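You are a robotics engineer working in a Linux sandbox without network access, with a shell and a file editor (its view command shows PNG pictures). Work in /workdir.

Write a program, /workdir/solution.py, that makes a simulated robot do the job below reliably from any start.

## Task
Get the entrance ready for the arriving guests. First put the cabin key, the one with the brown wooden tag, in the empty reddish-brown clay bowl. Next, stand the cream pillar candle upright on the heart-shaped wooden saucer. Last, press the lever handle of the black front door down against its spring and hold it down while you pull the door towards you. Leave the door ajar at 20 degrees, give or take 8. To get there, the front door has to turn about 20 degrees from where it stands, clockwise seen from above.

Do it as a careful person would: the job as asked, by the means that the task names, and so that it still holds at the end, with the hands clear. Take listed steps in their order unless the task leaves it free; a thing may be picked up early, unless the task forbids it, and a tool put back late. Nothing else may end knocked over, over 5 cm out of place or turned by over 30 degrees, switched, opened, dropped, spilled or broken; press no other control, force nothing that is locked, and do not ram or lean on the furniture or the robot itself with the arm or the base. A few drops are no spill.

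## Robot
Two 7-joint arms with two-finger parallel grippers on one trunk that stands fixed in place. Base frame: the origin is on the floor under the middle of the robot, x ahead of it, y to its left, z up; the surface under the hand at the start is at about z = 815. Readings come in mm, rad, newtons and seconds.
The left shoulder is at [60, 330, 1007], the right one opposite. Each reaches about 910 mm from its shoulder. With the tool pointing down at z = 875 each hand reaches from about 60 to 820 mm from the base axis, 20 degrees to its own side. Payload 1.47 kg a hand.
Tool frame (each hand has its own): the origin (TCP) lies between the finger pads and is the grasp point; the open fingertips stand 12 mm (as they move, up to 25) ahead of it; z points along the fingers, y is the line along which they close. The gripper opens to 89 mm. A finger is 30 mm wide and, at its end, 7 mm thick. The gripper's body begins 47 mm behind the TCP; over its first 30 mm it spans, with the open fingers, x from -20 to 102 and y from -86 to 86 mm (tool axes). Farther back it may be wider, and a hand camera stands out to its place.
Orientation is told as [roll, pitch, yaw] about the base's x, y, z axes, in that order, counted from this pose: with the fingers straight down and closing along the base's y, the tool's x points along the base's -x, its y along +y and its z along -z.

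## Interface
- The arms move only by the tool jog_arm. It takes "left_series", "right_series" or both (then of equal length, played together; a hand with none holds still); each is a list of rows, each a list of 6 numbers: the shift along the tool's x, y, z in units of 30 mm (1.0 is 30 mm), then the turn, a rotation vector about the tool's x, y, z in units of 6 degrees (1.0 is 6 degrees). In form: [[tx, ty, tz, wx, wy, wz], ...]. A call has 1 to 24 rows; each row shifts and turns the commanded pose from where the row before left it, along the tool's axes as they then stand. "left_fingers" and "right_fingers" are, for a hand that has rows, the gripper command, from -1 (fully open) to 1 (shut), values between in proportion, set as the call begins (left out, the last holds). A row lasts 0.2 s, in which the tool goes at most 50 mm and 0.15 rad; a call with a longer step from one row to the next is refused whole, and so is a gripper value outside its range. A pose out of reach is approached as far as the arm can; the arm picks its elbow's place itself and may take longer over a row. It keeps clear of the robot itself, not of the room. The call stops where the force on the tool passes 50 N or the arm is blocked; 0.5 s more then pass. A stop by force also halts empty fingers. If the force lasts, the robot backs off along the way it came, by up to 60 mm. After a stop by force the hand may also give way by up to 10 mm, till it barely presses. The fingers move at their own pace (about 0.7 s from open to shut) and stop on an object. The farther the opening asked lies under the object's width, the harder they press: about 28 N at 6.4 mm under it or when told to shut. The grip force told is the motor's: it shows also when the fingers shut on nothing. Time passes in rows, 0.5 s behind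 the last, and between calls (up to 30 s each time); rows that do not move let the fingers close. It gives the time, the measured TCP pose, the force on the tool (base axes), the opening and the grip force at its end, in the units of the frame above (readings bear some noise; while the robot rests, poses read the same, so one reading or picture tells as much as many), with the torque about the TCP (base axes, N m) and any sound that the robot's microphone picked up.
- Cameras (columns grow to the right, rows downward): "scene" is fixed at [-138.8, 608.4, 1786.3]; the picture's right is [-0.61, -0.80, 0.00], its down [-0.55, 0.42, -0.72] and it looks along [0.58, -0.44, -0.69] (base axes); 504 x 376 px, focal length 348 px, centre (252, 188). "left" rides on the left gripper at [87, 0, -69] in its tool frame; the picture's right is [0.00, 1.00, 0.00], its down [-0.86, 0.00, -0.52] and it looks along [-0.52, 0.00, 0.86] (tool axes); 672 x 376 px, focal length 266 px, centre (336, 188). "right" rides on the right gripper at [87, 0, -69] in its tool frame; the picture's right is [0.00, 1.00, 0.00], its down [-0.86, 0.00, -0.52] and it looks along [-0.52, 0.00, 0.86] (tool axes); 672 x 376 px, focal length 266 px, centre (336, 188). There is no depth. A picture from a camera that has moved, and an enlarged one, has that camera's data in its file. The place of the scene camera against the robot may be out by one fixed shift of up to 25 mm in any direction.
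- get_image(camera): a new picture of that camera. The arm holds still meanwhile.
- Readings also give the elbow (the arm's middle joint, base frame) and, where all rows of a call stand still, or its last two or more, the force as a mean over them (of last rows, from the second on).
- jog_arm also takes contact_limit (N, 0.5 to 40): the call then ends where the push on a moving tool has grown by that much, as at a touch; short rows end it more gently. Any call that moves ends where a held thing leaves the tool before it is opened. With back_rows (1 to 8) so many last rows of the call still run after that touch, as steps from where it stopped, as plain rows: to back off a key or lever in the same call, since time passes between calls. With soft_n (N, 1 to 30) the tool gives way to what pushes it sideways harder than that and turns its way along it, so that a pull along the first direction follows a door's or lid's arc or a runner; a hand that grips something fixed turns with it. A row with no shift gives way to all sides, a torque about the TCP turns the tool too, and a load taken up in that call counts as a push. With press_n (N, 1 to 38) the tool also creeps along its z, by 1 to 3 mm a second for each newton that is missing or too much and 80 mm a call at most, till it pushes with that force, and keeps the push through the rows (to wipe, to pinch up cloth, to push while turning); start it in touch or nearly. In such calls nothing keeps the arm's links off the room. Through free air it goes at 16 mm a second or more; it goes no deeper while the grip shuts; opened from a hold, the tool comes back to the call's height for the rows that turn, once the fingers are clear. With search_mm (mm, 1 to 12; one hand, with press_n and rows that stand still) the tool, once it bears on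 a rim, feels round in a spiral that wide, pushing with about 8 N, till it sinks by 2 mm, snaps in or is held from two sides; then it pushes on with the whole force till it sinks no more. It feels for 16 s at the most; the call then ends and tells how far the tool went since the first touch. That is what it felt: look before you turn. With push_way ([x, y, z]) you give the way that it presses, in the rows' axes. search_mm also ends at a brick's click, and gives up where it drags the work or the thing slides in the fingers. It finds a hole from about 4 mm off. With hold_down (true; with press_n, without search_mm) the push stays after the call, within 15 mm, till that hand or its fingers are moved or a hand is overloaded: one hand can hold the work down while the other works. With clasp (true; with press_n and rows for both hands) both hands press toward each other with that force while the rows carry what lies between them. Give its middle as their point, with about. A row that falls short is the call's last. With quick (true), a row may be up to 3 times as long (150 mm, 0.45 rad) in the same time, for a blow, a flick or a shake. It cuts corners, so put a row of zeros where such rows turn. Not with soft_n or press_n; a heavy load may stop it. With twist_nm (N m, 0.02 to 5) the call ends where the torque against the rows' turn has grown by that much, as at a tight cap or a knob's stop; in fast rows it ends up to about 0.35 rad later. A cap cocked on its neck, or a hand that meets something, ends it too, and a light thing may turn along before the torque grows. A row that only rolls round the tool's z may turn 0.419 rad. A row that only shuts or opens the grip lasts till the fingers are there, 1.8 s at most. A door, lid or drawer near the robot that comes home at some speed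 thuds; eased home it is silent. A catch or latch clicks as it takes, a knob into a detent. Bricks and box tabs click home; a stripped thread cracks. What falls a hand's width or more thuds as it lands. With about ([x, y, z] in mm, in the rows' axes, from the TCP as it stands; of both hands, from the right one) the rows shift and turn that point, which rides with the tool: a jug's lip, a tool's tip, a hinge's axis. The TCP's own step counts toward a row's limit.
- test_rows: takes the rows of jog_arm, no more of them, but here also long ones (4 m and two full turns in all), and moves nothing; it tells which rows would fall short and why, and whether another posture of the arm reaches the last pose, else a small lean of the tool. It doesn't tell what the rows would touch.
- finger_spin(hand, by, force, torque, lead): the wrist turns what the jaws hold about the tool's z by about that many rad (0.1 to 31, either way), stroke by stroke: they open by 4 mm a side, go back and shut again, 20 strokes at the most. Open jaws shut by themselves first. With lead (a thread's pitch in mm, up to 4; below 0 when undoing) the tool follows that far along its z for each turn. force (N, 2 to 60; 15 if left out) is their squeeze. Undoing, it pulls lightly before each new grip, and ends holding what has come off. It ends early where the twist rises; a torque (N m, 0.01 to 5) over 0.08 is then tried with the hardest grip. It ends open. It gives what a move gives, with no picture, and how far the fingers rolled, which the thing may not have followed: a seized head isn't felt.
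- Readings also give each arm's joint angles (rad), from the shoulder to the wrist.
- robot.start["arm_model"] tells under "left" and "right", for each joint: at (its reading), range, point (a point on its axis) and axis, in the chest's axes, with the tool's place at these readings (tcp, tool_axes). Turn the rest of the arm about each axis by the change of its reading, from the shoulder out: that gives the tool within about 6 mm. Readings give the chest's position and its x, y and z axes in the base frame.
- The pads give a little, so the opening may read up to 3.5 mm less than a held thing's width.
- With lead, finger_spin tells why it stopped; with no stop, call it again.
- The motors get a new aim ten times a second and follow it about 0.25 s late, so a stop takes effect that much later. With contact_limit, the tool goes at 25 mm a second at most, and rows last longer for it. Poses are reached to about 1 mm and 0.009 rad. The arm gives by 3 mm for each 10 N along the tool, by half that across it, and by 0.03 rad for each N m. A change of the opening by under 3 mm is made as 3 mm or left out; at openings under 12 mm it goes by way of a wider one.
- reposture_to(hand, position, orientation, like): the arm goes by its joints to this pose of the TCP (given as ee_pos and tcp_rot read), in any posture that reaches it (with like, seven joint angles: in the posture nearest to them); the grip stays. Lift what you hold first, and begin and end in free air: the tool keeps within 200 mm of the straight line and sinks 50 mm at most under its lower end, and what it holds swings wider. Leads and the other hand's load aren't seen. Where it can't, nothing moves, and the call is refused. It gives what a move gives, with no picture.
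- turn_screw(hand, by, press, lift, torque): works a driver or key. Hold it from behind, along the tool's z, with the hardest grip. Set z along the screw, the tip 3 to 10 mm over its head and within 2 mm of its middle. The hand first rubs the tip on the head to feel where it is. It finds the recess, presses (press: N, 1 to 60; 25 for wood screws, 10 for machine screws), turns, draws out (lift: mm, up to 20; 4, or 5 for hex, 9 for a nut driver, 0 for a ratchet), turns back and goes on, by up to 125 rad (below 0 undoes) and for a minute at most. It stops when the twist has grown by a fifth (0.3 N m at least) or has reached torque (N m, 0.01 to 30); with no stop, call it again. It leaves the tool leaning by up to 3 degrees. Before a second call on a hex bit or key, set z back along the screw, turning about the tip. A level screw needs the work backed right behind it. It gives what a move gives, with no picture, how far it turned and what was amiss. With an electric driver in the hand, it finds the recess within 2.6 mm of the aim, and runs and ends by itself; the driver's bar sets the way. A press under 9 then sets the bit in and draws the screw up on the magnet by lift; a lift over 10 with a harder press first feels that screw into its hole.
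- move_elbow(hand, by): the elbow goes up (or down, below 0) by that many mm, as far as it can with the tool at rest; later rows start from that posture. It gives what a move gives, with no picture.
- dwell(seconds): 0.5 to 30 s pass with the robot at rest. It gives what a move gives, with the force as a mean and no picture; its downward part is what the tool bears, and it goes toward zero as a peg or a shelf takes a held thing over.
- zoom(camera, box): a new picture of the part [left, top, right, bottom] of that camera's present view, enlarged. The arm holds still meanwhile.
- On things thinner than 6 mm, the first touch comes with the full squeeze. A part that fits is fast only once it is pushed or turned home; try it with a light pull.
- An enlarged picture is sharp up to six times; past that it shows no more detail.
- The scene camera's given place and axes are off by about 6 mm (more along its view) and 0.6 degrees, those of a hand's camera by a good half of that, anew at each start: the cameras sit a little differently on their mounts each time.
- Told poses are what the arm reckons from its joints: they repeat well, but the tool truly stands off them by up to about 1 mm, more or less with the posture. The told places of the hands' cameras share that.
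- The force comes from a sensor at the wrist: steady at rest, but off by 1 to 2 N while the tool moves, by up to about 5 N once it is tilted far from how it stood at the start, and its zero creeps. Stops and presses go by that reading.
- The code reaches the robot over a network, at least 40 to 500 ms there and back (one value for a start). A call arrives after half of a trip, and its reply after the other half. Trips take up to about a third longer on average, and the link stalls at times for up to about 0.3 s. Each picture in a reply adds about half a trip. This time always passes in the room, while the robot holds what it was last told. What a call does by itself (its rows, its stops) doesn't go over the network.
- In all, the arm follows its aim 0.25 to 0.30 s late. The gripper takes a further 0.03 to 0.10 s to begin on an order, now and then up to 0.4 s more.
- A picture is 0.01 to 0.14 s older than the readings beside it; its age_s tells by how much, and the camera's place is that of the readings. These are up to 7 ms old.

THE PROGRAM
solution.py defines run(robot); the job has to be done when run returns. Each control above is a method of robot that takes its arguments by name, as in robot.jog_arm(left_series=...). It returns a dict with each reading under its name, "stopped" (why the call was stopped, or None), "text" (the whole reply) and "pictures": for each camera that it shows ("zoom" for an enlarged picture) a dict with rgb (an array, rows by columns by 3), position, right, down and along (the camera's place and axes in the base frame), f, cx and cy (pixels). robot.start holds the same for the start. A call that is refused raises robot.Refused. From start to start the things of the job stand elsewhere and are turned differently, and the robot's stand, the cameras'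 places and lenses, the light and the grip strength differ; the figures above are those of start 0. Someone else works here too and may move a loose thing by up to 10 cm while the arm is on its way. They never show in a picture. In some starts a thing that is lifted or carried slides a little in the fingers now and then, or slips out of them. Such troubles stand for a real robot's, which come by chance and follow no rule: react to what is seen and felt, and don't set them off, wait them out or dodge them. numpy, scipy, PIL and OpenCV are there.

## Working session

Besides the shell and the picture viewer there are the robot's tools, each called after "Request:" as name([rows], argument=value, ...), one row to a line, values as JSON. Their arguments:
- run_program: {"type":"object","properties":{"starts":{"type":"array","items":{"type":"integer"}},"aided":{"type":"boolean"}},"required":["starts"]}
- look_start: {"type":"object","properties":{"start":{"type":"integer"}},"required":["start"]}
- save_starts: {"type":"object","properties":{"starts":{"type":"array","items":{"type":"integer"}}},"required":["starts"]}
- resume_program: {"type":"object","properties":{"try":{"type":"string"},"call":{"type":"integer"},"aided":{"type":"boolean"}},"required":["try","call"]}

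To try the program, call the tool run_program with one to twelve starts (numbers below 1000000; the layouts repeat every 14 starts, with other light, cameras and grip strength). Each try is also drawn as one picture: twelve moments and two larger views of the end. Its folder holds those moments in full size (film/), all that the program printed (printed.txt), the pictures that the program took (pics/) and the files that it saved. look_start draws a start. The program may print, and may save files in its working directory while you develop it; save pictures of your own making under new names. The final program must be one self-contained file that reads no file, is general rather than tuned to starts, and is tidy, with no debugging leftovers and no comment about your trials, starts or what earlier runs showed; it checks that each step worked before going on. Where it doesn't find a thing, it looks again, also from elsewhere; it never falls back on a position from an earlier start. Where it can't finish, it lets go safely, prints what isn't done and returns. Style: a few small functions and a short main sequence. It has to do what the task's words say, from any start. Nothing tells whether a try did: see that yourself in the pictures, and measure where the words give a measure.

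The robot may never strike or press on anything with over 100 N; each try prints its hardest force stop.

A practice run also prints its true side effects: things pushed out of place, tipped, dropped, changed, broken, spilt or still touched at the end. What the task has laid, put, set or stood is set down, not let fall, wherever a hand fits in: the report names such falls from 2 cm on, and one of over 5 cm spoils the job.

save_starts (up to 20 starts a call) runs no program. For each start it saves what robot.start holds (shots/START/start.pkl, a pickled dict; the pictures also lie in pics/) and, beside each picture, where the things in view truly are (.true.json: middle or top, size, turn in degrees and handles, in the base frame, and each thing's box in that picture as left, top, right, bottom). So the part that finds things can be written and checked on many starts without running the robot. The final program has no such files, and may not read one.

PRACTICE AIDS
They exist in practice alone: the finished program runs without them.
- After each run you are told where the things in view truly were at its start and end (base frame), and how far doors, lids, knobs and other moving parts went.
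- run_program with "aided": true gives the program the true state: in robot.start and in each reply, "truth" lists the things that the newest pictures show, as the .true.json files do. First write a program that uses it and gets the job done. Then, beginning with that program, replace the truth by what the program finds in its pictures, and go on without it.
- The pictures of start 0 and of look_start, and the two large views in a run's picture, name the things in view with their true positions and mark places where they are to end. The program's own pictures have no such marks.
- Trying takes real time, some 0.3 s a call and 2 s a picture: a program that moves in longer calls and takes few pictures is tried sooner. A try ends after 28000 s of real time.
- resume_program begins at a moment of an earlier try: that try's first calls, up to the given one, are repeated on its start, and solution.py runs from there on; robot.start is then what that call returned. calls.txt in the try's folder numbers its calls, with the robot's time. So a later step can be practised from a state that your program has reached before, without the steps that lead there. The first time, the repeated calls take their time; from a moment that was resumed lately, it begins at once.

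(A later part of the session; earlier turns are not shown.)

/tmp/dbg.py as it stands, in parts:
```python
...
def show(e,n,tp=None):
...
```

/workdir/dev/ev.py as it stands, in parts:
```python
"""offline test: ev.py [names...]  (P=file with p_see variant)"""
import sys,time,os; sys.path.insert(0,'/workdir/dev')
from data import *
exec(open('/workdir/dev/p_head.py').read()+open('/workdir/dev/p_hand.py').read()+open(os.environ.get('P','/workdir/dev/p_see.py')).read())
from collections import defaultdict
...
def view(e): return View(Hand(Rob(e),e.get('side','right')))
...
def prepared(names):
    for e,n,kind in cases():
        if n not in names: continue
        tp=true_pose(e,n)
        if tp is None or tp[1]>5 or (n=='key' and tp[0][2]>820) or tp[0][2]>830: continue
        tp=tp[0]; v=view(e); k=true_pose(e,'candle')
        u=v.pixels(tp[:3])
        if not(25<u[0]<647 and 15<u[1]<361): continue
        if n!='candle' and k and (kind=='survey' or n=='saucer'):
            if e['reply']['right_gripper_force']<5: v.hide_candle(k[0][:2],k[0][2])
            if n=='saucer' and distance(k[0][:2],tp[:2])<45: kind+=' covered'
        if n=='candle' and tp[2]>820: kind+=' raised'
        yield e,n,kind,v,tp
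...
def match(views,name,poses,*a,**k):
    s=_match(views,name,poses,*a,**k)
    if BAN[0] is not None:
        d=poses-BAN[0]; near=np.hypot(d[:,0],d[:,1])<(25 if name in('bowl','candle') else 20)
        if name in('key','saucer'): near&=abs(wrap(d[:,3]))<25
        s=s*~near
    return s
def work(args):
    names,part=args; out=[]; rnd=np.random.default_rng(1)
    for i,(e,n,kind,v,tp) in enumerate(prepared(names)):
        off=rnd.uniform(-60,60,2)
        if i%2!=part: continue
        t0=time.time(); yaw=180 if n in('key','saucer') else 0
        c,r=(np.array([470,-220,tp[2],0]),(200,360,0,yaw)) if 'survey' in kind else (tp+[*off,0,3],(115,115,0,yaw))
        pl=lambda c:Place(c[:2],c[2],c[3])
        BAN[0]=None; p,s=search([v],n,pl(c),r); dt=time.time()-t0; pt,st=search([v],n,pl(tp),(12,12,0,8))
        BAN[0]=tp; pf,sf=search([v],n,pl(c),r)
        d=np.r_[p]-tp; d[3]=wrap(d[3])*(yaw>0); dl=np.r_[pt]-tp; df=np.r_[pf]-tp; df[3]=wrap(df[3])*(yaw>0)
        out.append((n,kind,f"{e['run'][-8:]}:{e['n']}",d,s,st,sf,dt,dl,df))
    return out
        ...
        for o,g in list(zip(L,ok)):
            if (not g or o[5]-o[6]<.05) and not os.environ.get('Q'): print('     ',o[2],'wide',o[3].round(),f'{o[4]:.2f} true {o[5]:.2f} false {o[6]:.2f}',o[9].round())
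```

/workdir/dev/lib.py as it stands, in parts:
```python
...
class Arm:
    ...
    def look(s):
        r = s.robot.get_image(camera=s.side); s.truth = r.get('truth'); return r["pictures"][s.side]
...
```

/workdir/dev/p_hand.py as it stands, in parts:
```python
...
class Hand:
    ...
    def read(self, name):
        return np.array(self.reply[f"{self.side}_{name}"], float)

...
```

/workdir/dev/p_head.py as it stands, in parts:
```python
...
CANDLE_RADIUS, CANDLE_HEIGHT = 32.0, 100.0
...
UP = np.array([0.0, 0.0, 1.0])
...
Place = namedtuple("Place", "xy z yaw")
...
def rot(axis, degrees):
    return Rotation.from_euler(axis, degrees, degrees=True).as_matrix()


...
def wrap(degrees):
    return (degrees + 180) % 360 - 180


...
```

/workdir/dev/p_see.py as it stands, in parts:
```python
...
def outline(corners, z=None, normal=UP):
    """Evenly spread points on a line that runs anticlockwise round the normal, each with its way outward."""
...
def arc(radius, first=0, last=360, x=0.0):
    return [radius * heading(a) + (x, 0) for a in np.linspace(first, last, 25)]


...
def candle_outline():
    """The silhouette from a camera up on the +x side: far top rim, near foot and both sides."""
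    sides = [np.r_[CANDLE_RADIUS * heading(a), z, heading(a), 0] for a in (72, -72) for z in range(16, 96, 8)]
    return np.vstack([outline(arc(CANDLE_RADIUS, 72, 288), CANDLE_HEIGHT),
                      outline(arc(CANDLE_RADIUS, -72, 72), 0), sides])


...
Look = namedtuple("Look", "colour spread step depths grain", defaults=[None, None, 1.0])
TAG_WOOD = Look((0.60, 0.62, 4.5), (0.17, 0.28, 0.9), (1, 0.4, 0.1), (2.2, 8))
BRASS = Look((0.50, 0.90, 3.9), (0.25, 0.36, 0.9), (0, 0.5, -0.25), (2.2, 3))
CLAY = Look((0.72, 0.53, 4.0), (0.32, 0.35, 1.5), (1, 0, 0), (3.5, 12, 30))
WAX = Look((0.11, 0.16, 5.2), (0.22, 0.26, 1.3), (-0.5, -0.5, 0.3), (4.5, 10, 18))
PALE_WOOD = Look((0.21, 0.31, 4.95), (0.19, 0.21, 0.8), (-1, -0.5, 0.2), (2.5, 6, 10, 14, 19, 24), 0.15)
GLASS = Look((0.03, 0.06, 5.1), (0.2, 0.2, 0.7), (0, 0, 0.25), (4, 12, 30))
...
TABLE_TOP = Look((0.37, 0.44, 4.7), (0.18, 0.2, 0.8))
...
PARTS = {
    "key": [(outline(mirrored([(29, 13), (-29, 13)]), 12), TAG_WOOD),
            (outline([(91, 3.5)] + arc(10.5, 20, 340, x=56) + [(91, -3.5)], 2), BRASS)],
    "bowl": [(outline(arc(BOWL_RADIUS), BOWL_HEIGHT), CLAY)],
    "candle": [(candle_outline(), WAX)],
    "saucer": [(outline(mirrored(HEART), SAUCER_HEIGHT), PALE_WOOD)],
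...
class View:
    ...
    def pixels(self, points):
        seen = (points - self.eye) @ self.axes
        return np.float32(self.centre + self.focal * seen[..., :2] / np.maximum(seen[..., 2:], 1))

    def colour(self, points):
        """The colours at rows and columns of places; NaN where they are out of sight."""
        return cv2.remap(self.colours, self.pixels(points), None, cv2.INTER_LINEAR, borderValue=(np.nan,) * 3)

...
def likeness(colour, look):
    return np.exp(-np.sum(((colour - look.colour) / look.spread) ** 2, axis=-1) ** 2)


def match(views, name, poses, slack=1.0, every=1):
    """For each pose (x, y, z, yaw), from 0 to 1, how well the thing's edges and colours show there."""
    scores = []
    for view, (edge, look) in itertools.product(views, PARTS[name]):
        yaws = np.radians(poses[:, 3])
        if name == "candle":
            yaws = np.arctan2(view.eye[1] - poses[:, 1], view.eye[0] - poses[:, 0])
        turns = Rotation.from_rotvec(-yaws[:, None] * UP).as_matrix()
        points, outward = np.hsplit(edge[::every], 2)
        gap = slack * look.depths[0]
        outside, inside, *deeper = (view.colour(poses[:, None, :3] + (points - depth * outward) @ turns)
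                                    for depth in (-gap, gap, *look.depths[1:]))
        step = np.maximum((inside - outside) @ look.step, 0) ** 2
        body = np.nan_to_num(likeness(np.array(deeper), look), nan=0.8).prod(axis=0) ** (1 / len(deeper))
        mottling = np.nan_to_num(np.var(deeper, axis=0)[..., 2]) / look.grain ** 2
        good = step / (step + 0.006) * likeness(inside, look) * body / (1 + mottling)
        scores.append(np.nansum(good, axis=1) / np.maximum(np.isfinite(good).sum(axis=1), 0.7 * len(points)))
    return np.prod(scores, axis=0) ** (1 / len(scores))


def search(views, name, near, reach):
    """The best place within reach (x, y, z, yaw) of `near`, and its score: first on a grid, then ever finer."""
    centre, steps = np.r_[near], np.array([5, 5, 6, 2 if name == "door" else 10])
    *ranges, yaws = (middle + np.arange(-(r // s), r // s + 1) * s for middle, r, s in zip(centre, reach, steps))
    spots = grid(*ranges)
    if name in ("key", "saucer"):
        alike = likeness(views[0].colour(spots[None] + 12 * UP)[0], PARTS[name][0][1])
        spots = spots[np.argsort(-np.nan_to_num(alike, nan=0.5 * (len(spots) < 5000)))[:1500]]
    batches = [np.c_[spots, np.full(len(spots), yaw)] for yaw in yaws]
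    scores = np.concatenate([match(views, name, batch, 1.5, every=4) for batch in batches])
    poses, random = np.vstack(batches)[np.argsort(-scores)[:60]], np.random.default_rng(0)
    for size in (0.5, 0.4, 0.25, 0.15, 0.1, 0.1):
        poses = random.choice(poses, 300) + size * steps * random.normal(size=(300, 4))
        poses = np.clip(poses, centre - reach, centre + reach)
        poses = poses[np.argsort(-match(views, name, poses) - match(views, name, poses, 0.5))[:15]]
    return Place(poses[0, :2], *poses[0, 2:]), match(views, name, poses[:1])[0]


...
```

View /tmp/m.png

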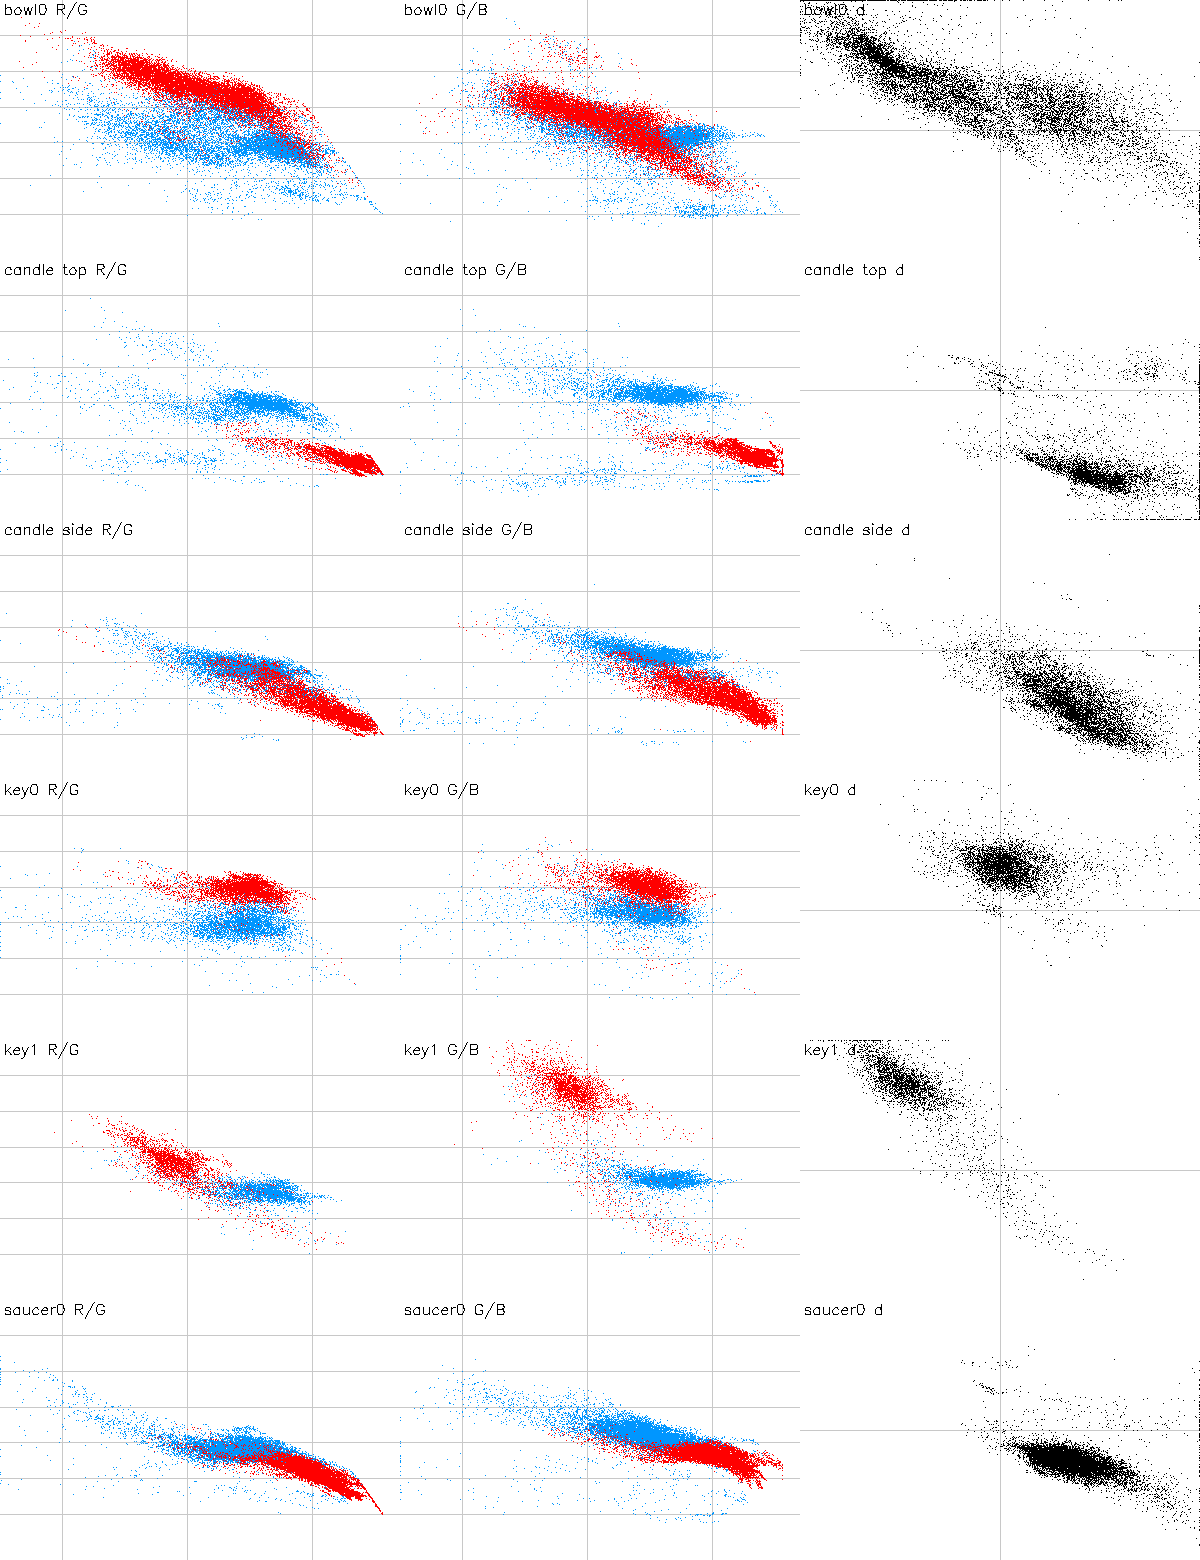

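```bash
cd /workdir; python3 - <<'E'
p='dev/ev.py'; s=open(p).read()
s=s.replace('''        d=poses-BAN[0]; near=np.hypot(d[:,0],d[:,1])<(25 if name in('bowl','candle') else 20)
        if name in('key','saucer'): near&=abs(wrap(d[:,3]))<25
''','''        d=poses-BAN[0]; near=np.hypot(d[:,0],d[:,1])<60
''')
open(p,'w').write(s)
s=open('dev/p_see.py').read()
s=s.replace('''    return np.exp(-np.sum(((colour - look.colour) / look.spread) ** 2, axis=-1) ** 2)''','''    off = colour - np.float32(look.colour)
    return np.exp(-np.sum(((off - off[..., 2:] * SHADE) / np.float32(look.spread)) ** 2, axis=-1) ** 2)''')
s=s.replace('''TAG_WOOD = Look''','''SHADE = np.float32([-0.2, -0.15, 0])
import os
TAG_WOOD = Look''')
s=s.replace('''WAX = Look((0.11, 0.16, 5.2), (0.22, 0.26, 1.3), (-0.5, -0.5, 0.3), (4.5, 10, 18))''','''WAX = eval(os.environ.get("WAX", "Look((0.13, 0.17, 5.1), (0.17, 0.17, 1.5), (-0.5, -0.5, 0.3), (4.5, 10, 18))"))
UNS = float(os.environ.get("UNS", 0)); ORI = float(os.environ.get("ORI", 0)); NEAR = int(os.environ.get("NEAR", 0)); EPS=float(os.environ.get("EPS", .006))''')
s=s.replace('''PALE_WOOD = Look((0.21, 0.31, 4.95), (0.19, 0.21, 0.8), (-1, -0.5, 0.2), (2.5, 6, 10, 14, 19, 24), 0.15)''','''PALE_WOOD = eval(os.environ.get("PW", "Look((0.24, 0.33, 4.9), (0.13, 0.16, 1.1), (-1, -0.5, 0.2), (2.5, 6, 10, 14, 19, 24), 0.15)"))''')
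s=s.replace("outline(arc(CANDLE_RADIUS, 72, 288), CANDLE_HEIGHT)","outline(arc(CANDLE_RADIUS, 72, 288+144*NEAR), CANDLE_HEIGHT)")
s=s.replace('''        step = np.maximum((inside - outside) @ look.step, 0) ** 2
''','''        step = np.maximum((inside - outside) @ look.step, 0) ** 2
        if UNS:
            step += UNS * ((inside - outside) ** 2 @ np.float32([1, 1, 0.1])) * (1 - likeness(outside, TABLE_TOP))
        cross = 0
        if ORI:
            tangent = np.cross(outward, UP) * (np.abs(points[:, 2:] - 50) > 45 if name == "candle" else 1) + (UP * (np.abs(points[:, 2:] - 50) <= 45) if name == "candle" else 0)
            a, b = (view.colour(poses[:, None, :3] + (points + k * tangent) @ turns) for k in (-gap, gap))
            cross = ORI * ((a - b) @ look.step) ** 2
''').replace("(step + 0.006)","(step + EPS + cross)")
s=s.replace('if name in ("key", "saucer"):\n        alike','if name == "key":\n        alike')
s=s.replace('''np.array([5, 5, 6, 2 if name == "door" else 10])''','''np.array([5, 5, 6, 2 if name == "door" else 10]) * (1.5 if name == "saucer" else 1)''')
s=s.replace("match(views, name, batch, 1.5, every=4)","match(views, name, batch, 2.0 if name == 'saucer' else 1.5, every=4)")
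open('/tmp/see2.py','w').write(s)
E
export OMP_NUM_THREADS=1 OPENBLAS_NUM_THREADS=1 Q=1
echo old; python3 dev/ev.py candle; export P=/tmp/see2.py
for v in "UNS=0" "UNS=.5" "UNS=.5 NEAR=1" "UNS=.5 NEAR=1 ORI=3"; do echo $v; env $v python3 dev/ev.py candle; done
```

```text
old
candle hover           35/36 true [0.23 0.47 0.67] false [0.22 0.27 0.3 ] margin [-0.02  0.22] err [ 2.8 12.5] t 0.1
candle hover raised    19/21 true [0.11 0.43 0.69] false [0.25 0.28 0.29] margin [-0.16  0.16] err [2.5 7.6] t 0.1
candle low             25/29 true [0.18 0.33 0.49] false [0.23 0.28 0.31] margin [-0.06  0.09] err [ 5.8 13.6] t 0.1
candle low raised      1/1 true [0.48 0.48 0.48] false [0.21 0.21 0.21] margin [0.26 0.26] err [1.8 1.8] t 0.1
candle survey          91/91 true [0.48 0.79 0.9 ] false [0.35 0.4  0.66] margin [0.11 0.38] err [3.9 9.9] t 0.2
candle survey raised   14/14 true [0.5  0.56 0.75] false [0.35 0.41 0.43] margin [0.15 0.23] err [5.1 6.4] t 0.2
UNS=0
candle hover           35/36 true [0.22 0.55 0.75] false [0.2  0.26 0.28] margin [-0.06  0.3 ] err [2.6 7.9] t 0.1
candle hover raised    19/21 true [0.17 0.43 0.74] false [0.25 0.27 0.27] margin [-0.1   0.18] err [ 2.3 10.2] t 0.1
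candle low             27/29 true [0.25 0.37 0.53] false [0.26 0.3  0.32] margin [-0.07  0.12] err [ 6.1 13.6] t 0.1
candle low raised      1/1 true [0.61 0.61 0.61] false [0.21 0.21 0.21] margin [0.39 0.39] err [1.8 1.8] t 0.1
candle survey          91/91 true [0.54 0.83 0.92] false [0.29 0.37 0.56] margin [0.24 0.52] err [3.6 8.7] t 0.2
candle survey raised   14/14 true [0.65 0.7  0.85] false [0.32 0.39 0.42] margin [0.34 0.35] err [4.4 5.7] t 0.2
UNS=.5
candle hover           36/36 true [0.36 0.57 0.75] false [0.22 0.27 0.31] margin [0.05 0.32] err [2.7 7.9] t 0.1
candle hover raised    21/21 true [0.28 0.43 0.84] false [0.26 0.31 0.35] margin [-0.01  0.18] err [2.5 9.7] t 0.1
candle low             27/29 true [0.3  0.41 0.57] false [0.27 0.32 0.34] margin [-0.04  0.11] err [ 3.6 13.6] t 0.1
candle low raised      1/1 true [0.68 0.68 0.68] false [0.24 0.24 0.24] margin [0.43 0.43] err [1.6 1.6] t 0.1
candle survey          91/91 true [0.54 0.83 0.92] false [0.34 0.41 0.61] margin [0.24 0.45] err [3.6 8.7] t 0.2
candle survey raised   14/14 true [0.66 0.72 0.87] false [0.39 0.44 0.46] margin [0.3  0.33] err [4.5 6.2] t 0.2
UNS=.5 NEAR=1
candle hover           36/36 true [0.46 0.65 0.79] false [0.17 0.21 0.25] margin [0.22 0.45] err [2.6 7.8] t 0.2
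candle hover raised    21/21 true [0.41 0.55 0.82] false [0.2  0.26 0.29] margin [0.18 0.34] err [2.4 7.8] t 0.2
candle low             28/29 true [0.39 0.42 0.58] false [0.21 0.25 0.27] margin [0.12 0.19] err [ 3.3 13.7] t 0.1
candle low raised      1/1 true [0.66 0.66 0.66] false [0.19 0.19 0.19] margin [0.47 0.47] err [1.5 1.5] t 0.2
candle survey          91/91 true [0.42 0.77 0.85] false [0.3  0.38 0.51] margin [0.15 0.4 ] err [3.4 8.9] t 0.3
candle survey raised   14/14 true [0.6  0.66 0.84] false [0.35 0.39 0.4 ] margin [0.27 0.31] err [3.9 5.8] t 0.3
UNS=.5 NEAR=1 ORI=3
candle hover           36/36 true [0.39 0.59 0.73] false [0.14 0.17 0.22] margin [0.17 0.43] err [2.6 7.6] t 0.2
candle hover raised    21/21 true [0.3  0.51 0.73] false [0.17 0.2  0.24] margin [0.13 0.34] err [2.5 7.9] t 0.2
candle low             29/29 true [0.3  0.36 0.52] false [0.17 0.19 0.22] margin [0.08 0.19] err [3.3 8. ] t 0.2
candle low raised      1/1 true [0.49 0.49 0.49] false [0.15 0.15 0.15] margin [0.34 0.34] err [1.6 1.6] t 0.2
candle survey          91/91 true [0.41 0.72 0.82] false [0.24 0.3  0.41] margin [0.19 0.44] err [3.5 8.7] t 0.3
candle survey raised   14/14 true [0.55 0.61 0.78] false [0.25 0.31 0.34] margin [0.32 0.34] err [3.7 5.5] t 0.3
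```

```bash
cd /workdir; sed -i 's/if (not g or o\[5\]-o\[6\]<.05) and not/if (not g or o[5]-o[6]<.05 or o[5]==st.min() or o[6]==sf.max()) and not/' dev/ev.py
export OMP_NUM_THREADS=1 OPENBLAS_NUM_THREADS=1 P=/tmp/see2.py
UNS=.5 NEAR=1 python3 dev/ev.py candle bowl key | grep -v "^candle \(hover\|low\)"; time UNS=.5 NEAR=1 python3 dev/ev.py saucer
```

```text
bowl hover             23/23 true [0.58 0.59 0.63] false [0.2  0.24 0.27] margin [0.34 0.36] err [3.2 7.8] t 0.1
      start122:7 wide [1. 1. 0. 0.] 0.67 true 0.68 false 0.27 [79. 67.  0.  0.]
      _start11:14 wide [-3.  2.  0.  0.] 0.55 true 0.58 false 0.23 [-58. -19.   0.   0.]
bowl low               19/19 true [0.46 0.66 0.72] false [0.22 0.26 0.26] margin [0.25 0.42] err [3.5 8. ] t 0.1
      _start11:15 wide [-1. -4.  0.  0.] 0.46 true 0.46 false 0.21 [-64. -13.   0.   0.]
      6_start9:16 wide [-7.  3.  0.  0.] 0.67 true 0.67 false 0.26 [-6. 60.  0.  0.]
bowl survey            110/110 true [0.63 0.71 0.76] false [0.19 0.22 0.27] margin [0.43 0.51] err [ 5.3 11. ] t 0.2
      6_start6:22 wide [ 4. -4.  0. -0.] 0.71 true 0.71 false 0.27 [-51.  32.   0.  -0.]
      start125:2 wide [ 9.  4.  0. -0.] 0.62 true 0.63 false 0.20 [-24.  56.   0.  -0.]
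      start125:10 wide [-3.  4.  0.  0.] 0.46 true 0.46 false 0.25 [-49.  35.   0.   0.]
      start113:14 wide [5. 6. 0. 0.] 0.89 true 0.89 false 0.26 [56. 26.  0.  0.]
      start125:19 wide [-2.  4.  0.  0.] 0.41 true 0.41 false 0.23 [-45.  42.   0.   0.]
      6_start5:5 wide [ 1. -0.  0.  0.] 0.68 true 0.68 false 0.26 [-12. -84.   0.   0.]
      start118:12 wide [-0.  0.  0.  0.] 0.39 true 0.39 false 0.16 [-54. -26.   0.   0.]
      6_start6:24 wide [ -8. -11.   0.   0.] 0.50 true 0.50 false 0.22 [ -18. -107.    0.    0.]
      start120:17 wide [1. 1. 0. 0.] 0.67 true 0.66 false 0.19 [50. 77.  0.  0.]
candle survey          91/91 true [0.42 0.77 0.85] false [0.3  0.38 0.51] margin [0.15 0.4 ] err [3.4 8.9] t 0.3
      shot7:0 wide [-1. -1.  0. -0.] 0.79 true 0.79 false 0.51 [-136.  219.    0.   -0.]
      shot9:0 wide [ 2. -6.  0.  0.] 0.42 true 0.42 false 0.27 [ -8. 339.   0.   0.]
candle survey raised   14/14 true [0.6  0.66 0.84] false [0.35 0.39 0.4 ] margin [0.27 0.31] err [3.9 5.8] t 0.2
      start125:18 wide [ 4.  1.  0. -0.] 0.60 true 0.60 false 0.31 [127.  98.   0.  -0.]
      6_start4:17 wide [ 1.  4.  0. -0.] 0.79 true 0.79 false 0.40 [42. 48.  0. -0.]
key hover              22/22 true [0.61 0.79 0.85] false [0.09 0.15 0.2 ] margin [0.61 0.68] err [3.1 5.4] t 0.4
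      _start10:4 wide [ 1. -3.  0.  0.] 0.83 true 0.83 false 0.20 [-43. -92.   0. -93.]
      _start12:7 wide [-1.  2.  0.  0.] 0.61 true 0.61 false 0.00 [ -23. -100.    0. -150.]
key low                19/22 true [0.   0.16 0.55] false [0.05 0.18 0.23] margin [-0.01  0.14] err [ 4.1 11.1] t 0.4
      start122:3 wide [-4.  3.  0.  2.] 0.67 true 0.69 false 0.23 [-49. -93.   0. -98.]
      _start12:5 wide [-19. -32.   0. 176.] 0.06 true 0.08 false 0.00 [ 71.  34.   0. -35.]
      start124:3 wide [-18.   3.   0.  12.] 0.09 true 0.15 false 0.02 [ -59. -108.    0.  172.]
      6_start3:5 wide [  -0.  -17.    0. -173.] 0.10 true 0.00 false 0.01 [ 60.  23.   0. 136.]
key survey             73/73 true [0.39 0.64 0.77] false [0.15 0.21 0.24] margin [0.21 0.5 ] err [3.5 8.2] t 0.4
      6_start3:6 wide [-1. -4.  0. -0.] 0.38 true 0.39 false 0.18 [  91. -166.    0. -102.]
      6_start1:3 wide [ 1. -3.  0.  1.] 0.77 true 0.77 false 0.24 [ 120. -160.    0.  174.]
saucer hover           2/4 true [0.01 0.08 0.42] false [0.18 0.24 0.24] margin [-0.24 -0.12] err [ 9.5 14. ] t 0.5
      6_start6:12 wide [  17.   17.    0. -142.] 0.26 true 0.25 false 0.09 [ 60.   8.   0. 145.]
      6_start6:14 wide [-80.  -5.   0. 167.] 0.24 true 0.01 false 0.24 [-80.  -5.   0. 167.]
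saucer hover covered   35/37 true [0.26 0.38 0.59] false [0.17 0.31 0.37] margin [-0.09  0.21] err [3.2 7.4] t 0.6
      start113:14 wide [4. 4. 0. 0.] 0.58 true 0.59 false 0.37 [-43.  56.   0.  93.]
      _start12:17 wide [ -49.   45.    0. -130.] 0.35 true 0.26 false 0.35 [ -49.   45.    0. -129.]
      _start12:19 wide [ -3.  -1.   0. 110.] 0.40 true 0.34 false 0.34 [ -50.   44.    0. -130.]
saucer low             1/2 true [0.22 0.25 0.37] false [0.12 0.12 0.12] margin [0.1  0.13] err [ 9.2 13.3] t 0.6
      6_start6:13 wide [  15.   18.    0. -137.] 0.24 true 0.22 false 0.12 [-95.  18.   0. -60.]
saucer low covered     15/18 true [0.24 0.35 0.54] false [0.17 0.3  0.35] margin [-0.08  0.07] err [3.1 7.1] t 0.6
      6_start1:27 wide [  -6.   -6.    0. -123.] 0.37 true 0.41 false 0.11 [ -59.   -9.    0. -127.]
      _start12:18 wide [ -48.   44.    0. -129.] 0.35 true 0.27 false 0.35 [ -48.   44.    0. -129.]
      6_start4:15 wide [-75.   9.   0. 138.] 0.24 true 0.24 false 0.24 [-75.   9.   0. 137.]
saucer survey          96/96 true [0.42 0.66 0.84] false [0.3  0.36 0.4 ] margin [0.26 0.44] err [ 3.7 11.2] t 2.6
      start116:8 wide [ 3. -3.  0. -0.] 0.86 true 0.86 false 0.40 [-87.  25.   0.  52.]
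      start125:1 wide [6. 0. 0. 0.] 0.42 true 0.42 false 0.17 [ 199. -488.    0.  -73.]
saucer survey covered  9/14 true [0.13 0.28 0.43] false [0.3  0.37 0.41] margin [-0.22 -0.07] err [3.9 7.3] t 2.5
      6_start2:24 wide [ -12.   87.    0. -163.] 0.41 true 0.30 false 0.41 [ -12.   87.    0. -163.]
      6_start5:24 wide [-1.  8.  0. 11.] 0.43 true 0.43 false 0.34 [-124.   31.    0. -162.]
      _start12:20 wide [-116.   37.    0.  -47.] 0.35 true 0.13 false 0.35 [-116.   37.    0.  -46.]
      6_start6:29 wide [ 179. -550.    0.   73.] 0.31 true 0.33 false 0.30 [ 179. -550.    0.   74.]
      6_start7:17 wide [ -31.   23.    0. -177.] 0.41 true 0.35 false 0.25 [ 214. -511.    0.  -53.]
real	5m45.413s
user	10m20.890s
sys	1m1.490s
```

```bash
cd /workdir; cat > dev/show.py <<'E'
# show.py name@run:n ... -> /tmp/m.png with per-point outline at the true pose
import sys; sys.path.insert(0,'/workdir/dev')
from ev import *
want=[a.split('@') for a in sys.argv[1:]]; ims={}
for e,n,kind,v,tp in prepared({w[0] for w in want}):
    tag=f"{e['run'][-8:]}:{e['n']}"
    if [n,tag] not in want: continue
    p,s=search([v],n,Place(tp[:2],tp[2],tp[3]),(12,12,0,8)); p=np.r_[p]
    im=e['pic']['rgb']; im=(cv2.imdecode(im,1) if im.ndim<3 else im)[...,::-1].copy()
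    im[np.isnan(v.colours[...,0])]//=2
    yaw=p[3] if n!='candle' else np.degrees(np.arctan2(*(v.eye-p[:3])[1::-1]))
    im=cv2.resize(im,None,fx=2,fy=2); 
    for edge,look in PARTS[n]:
        for u in v.pixels(p[:3]+edge[::2,:3]@rot('z',yaw).T): cv2.circle(im,tuple((u*2+.5).round().astype(int)),1,(255,0,0),-1)
    c=(v.pixels(p[:3]+[0,0,20])*2).astype(int).clip([250,200],[1344-250,752-200]); im=im[c[1]-200:c[1]+200,c[0]-250:c[0]+250].copy()
    cv2.putText(im,f'{n} {tag} {s:.2f}',(5,20),0,.6,(0,255,0),2); ims[n,tag]=im
ims=[ims[tuple(w)] for w in want]; ims+=[ims[0]*0]*(-len(ims)%3)
cv2.imwrite('/tmp/m.png',np.vstack([np.hstack(ims[i:i+3]) for i in range(0,len(ims),3)]))
E
export OMP_NUM_THREADS=1 P=/tmp/see2.py; UNS=.5 NEAR=1 python3 dev/show.py key@start124:3 saucer@start125:1 candle@shot9:0 saucer@_start12:17 saucer@_start12:20 key@6_start3:6 saucer@6_start4:15 saucer@6_start2:24 saucer@6_start6:29; grep "v3 " runs/013_start124/log.txt
```

```text
   v3 key r7 [ 375.5  -94.5  815.  -116.8] 0.30
```

View /tmp/m.png

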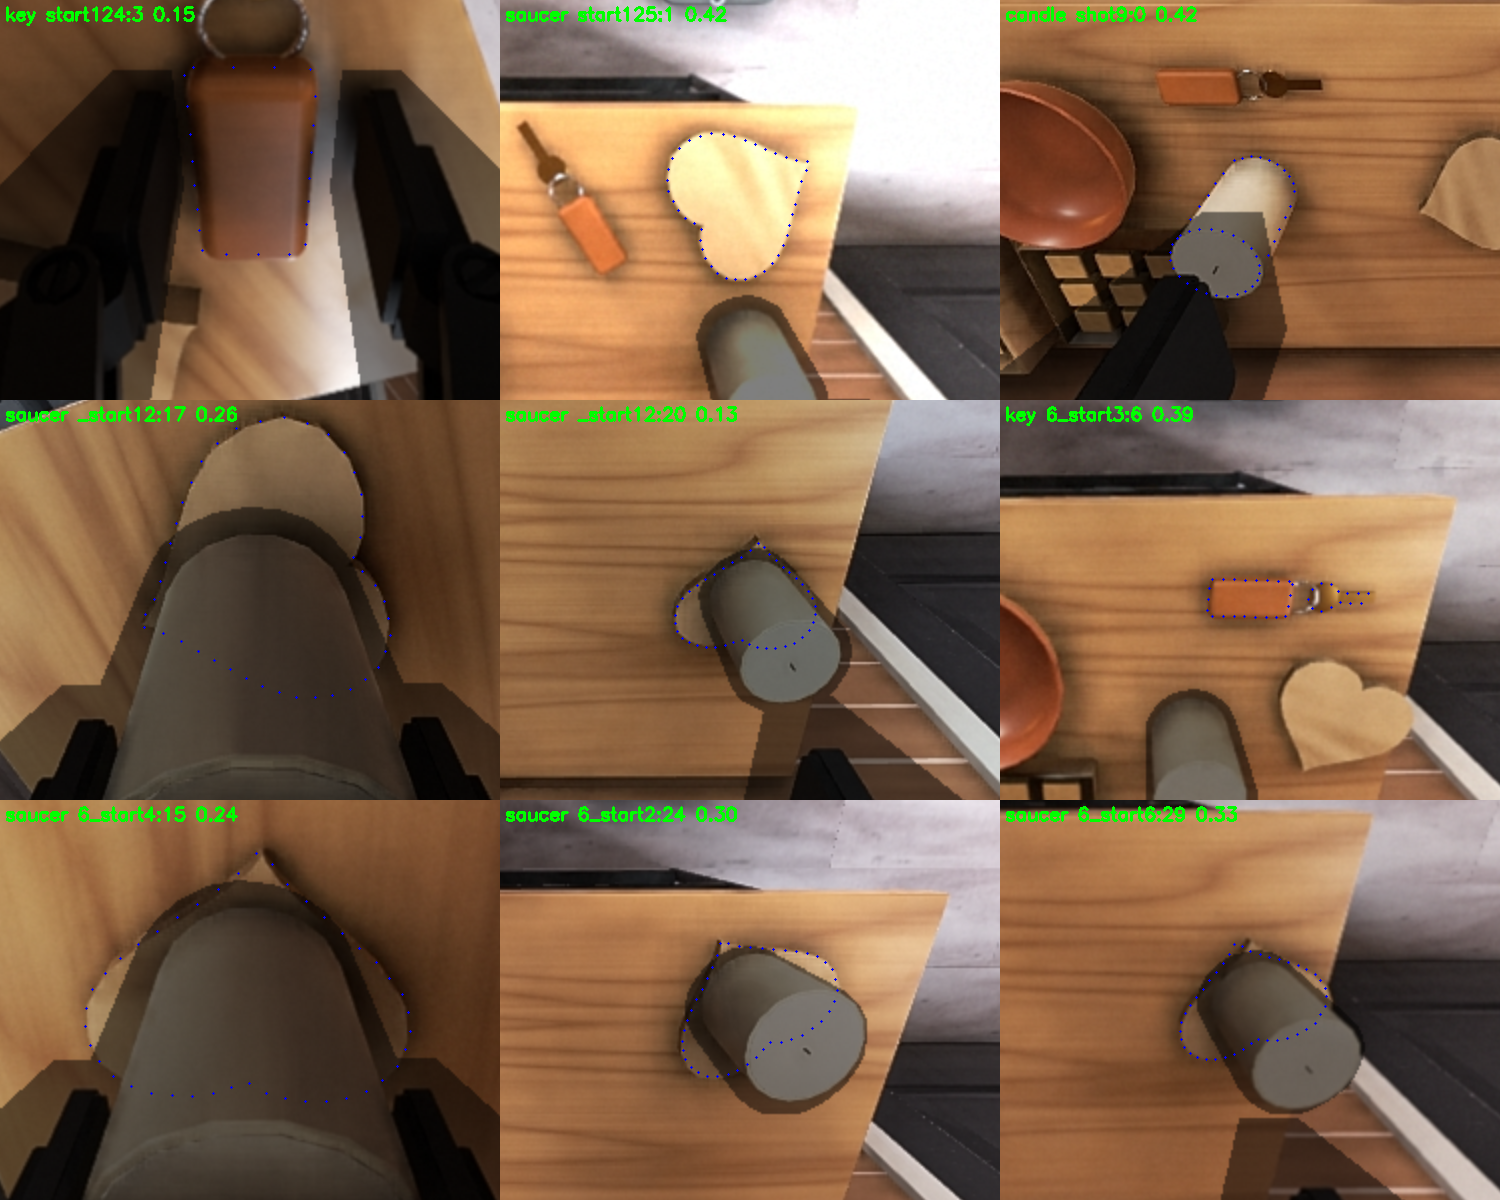

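```bash
cd /workdir; sed -i 's/^        tp=true_pose(e,n)$/        if os.environ.get("NEW") and (e["run"][:3]=="006" or e["run"][:4]=="shot" and int(e["run"][4:])%3): continue\n        tp=true_pose(e,n)/' dev/ev.py
export OMP_NUM_THREADS=1 OPENBLAS_NUM_THREADS=1 P=/tmp/see2.py UNS=.5 NEAR=1 NEW=1 Q=1
for pw in "Look((0.24,0.33,4.9),(0.13,0.16,1.1),(-1,-0.5,0.2),(2.5,6,10,14,19,24),0.15)" "Look((0.23,0.34,4.95),(0.15,0.18,1.3),(-1,-0.5,0.2),(2.5,6,10,14,19,24),0.15)" "Look((0.23,0.34,4.95),(0.15,0.18,1.3),(-0.8,-0.4,0.3),(2.5,6,10,14,19,24),0.1)" "Look((0.23,0.34,4.95),(0.15,0.18,1.3),(-1,-0.7,0.1),(2.5,7,13,22),0.15)"; do echo $pw; PW=$pw python3 dev/ev.py saucer; done
```

```text
Look((0.24,0.33,4.9),(0.13,0.16,1.1),(-1,-0.5,0.2),(2.5,6,10,14,19,24),0.15)
saucer hover covered   15/15 true [0.44 0.5  0.58] false [0.15 0.32 0.37] margin [0.22 0.25] err [3.2 6.5] t 0.6
saucer low covered     7/7 true [0.39 0.41 0.56] false [0.17 0.3  0.32] margin [0.11 0.2 ] err [3.  5.6] t 0.8
saucer survey          32/32 true [0.42 0.63 0.84] false [0.3  0.36 0.4 ] margin [0.26 0.42] err [3.4 7.5] t 3.0
saucer survey covered  3/3 true [0.43 0.43 0.44] false [0.19 0.31 0.34] margin [0.25 0.25] err [4.5 4.6] t 2.9
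Look((0.23,0.34,4.95),(0.15,0.18,1.3),(-1,-0.5,0.2),(2.5,6,10,14,19,24),0.15)
saucer hover covered   15/15 true [0.47 0.53 0.58] false [0.2  0.35 0.37] margin [0.16 0.23] err [3.8 6.5] t 0.8
saucer low covered     7/7 true [0.4  0.44 0.58] false [0.22 0.33 0.34] margin [0.08 0.19] err [3.2 5.8] t 0.8
saucer survey          32/32 true [0.65 0.76 0.85] false [0.34 0.38 0.48] margin [0.39 0.42] err [3.5 7.4] t 3.2
saucer survey covered  3/3 true [0.46 0.46 0.47] false [0.26 0.36 0.38] margin [0.21 0.21] err [4.1 4.6] t 3.4
Look((0.23,0.34,4.95),(0.15,0.18,1.3),(-0.8,-0.4,0.3),(2.5,6,10,14,19,24),0.1)
saucer hover covered   15/15 true [0.46 0.53 0.58] false [0.19 0.32 0.36] margin [0.21 0.23] err [3.9 6.2] t 0.7
saucer low covered     7/7 true [0.39 0.41 0.56] false [0.19 0.3  0.3 ] margin [0.1  0.21] err [2.8 5.8] t 0.7
saucer survey          32/32 true [0.63 0.73 0.82] false [0.3  0.36 0.42] margin [0.4  0.42] err [3.5 7.4] t 2.9
saucer survey covered  2/3 true [0.48 0.48 0.48] false [0.23 0.32 0.35] margin [0.24 0.25] err [4.5 4.5] t 2.7
Look((0.23,0.34,4.95),(0.15,0.18,1.3),(-1,-0.7,0.1),(2.5,7,13,22),0.15)
saucer hover covered   14/15 true [0.42 0.51 0.58] false [0.2  0.36 0.37] margin [0.14 0.21] err [3.4 6.5] t 0.5
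saucer low covered     7/7 true [0.39 0.44 0.56] false [0.22 0.34 0.36] margin [0.05 0.16] err [2.9 5.6] t 0.5
saucer survey          32/32 true [0.63 0.75 0.84] false [0.33 0.37 0.49] margin [0.33 0.41] err [3.3 7.4] t 2.3
saucer survey covered  2/3 true [0.44 0.45 0.46] false [0.26 0.36 0.38] margin [0.19 0.19] err [4.2 5. ] t 2.0
```

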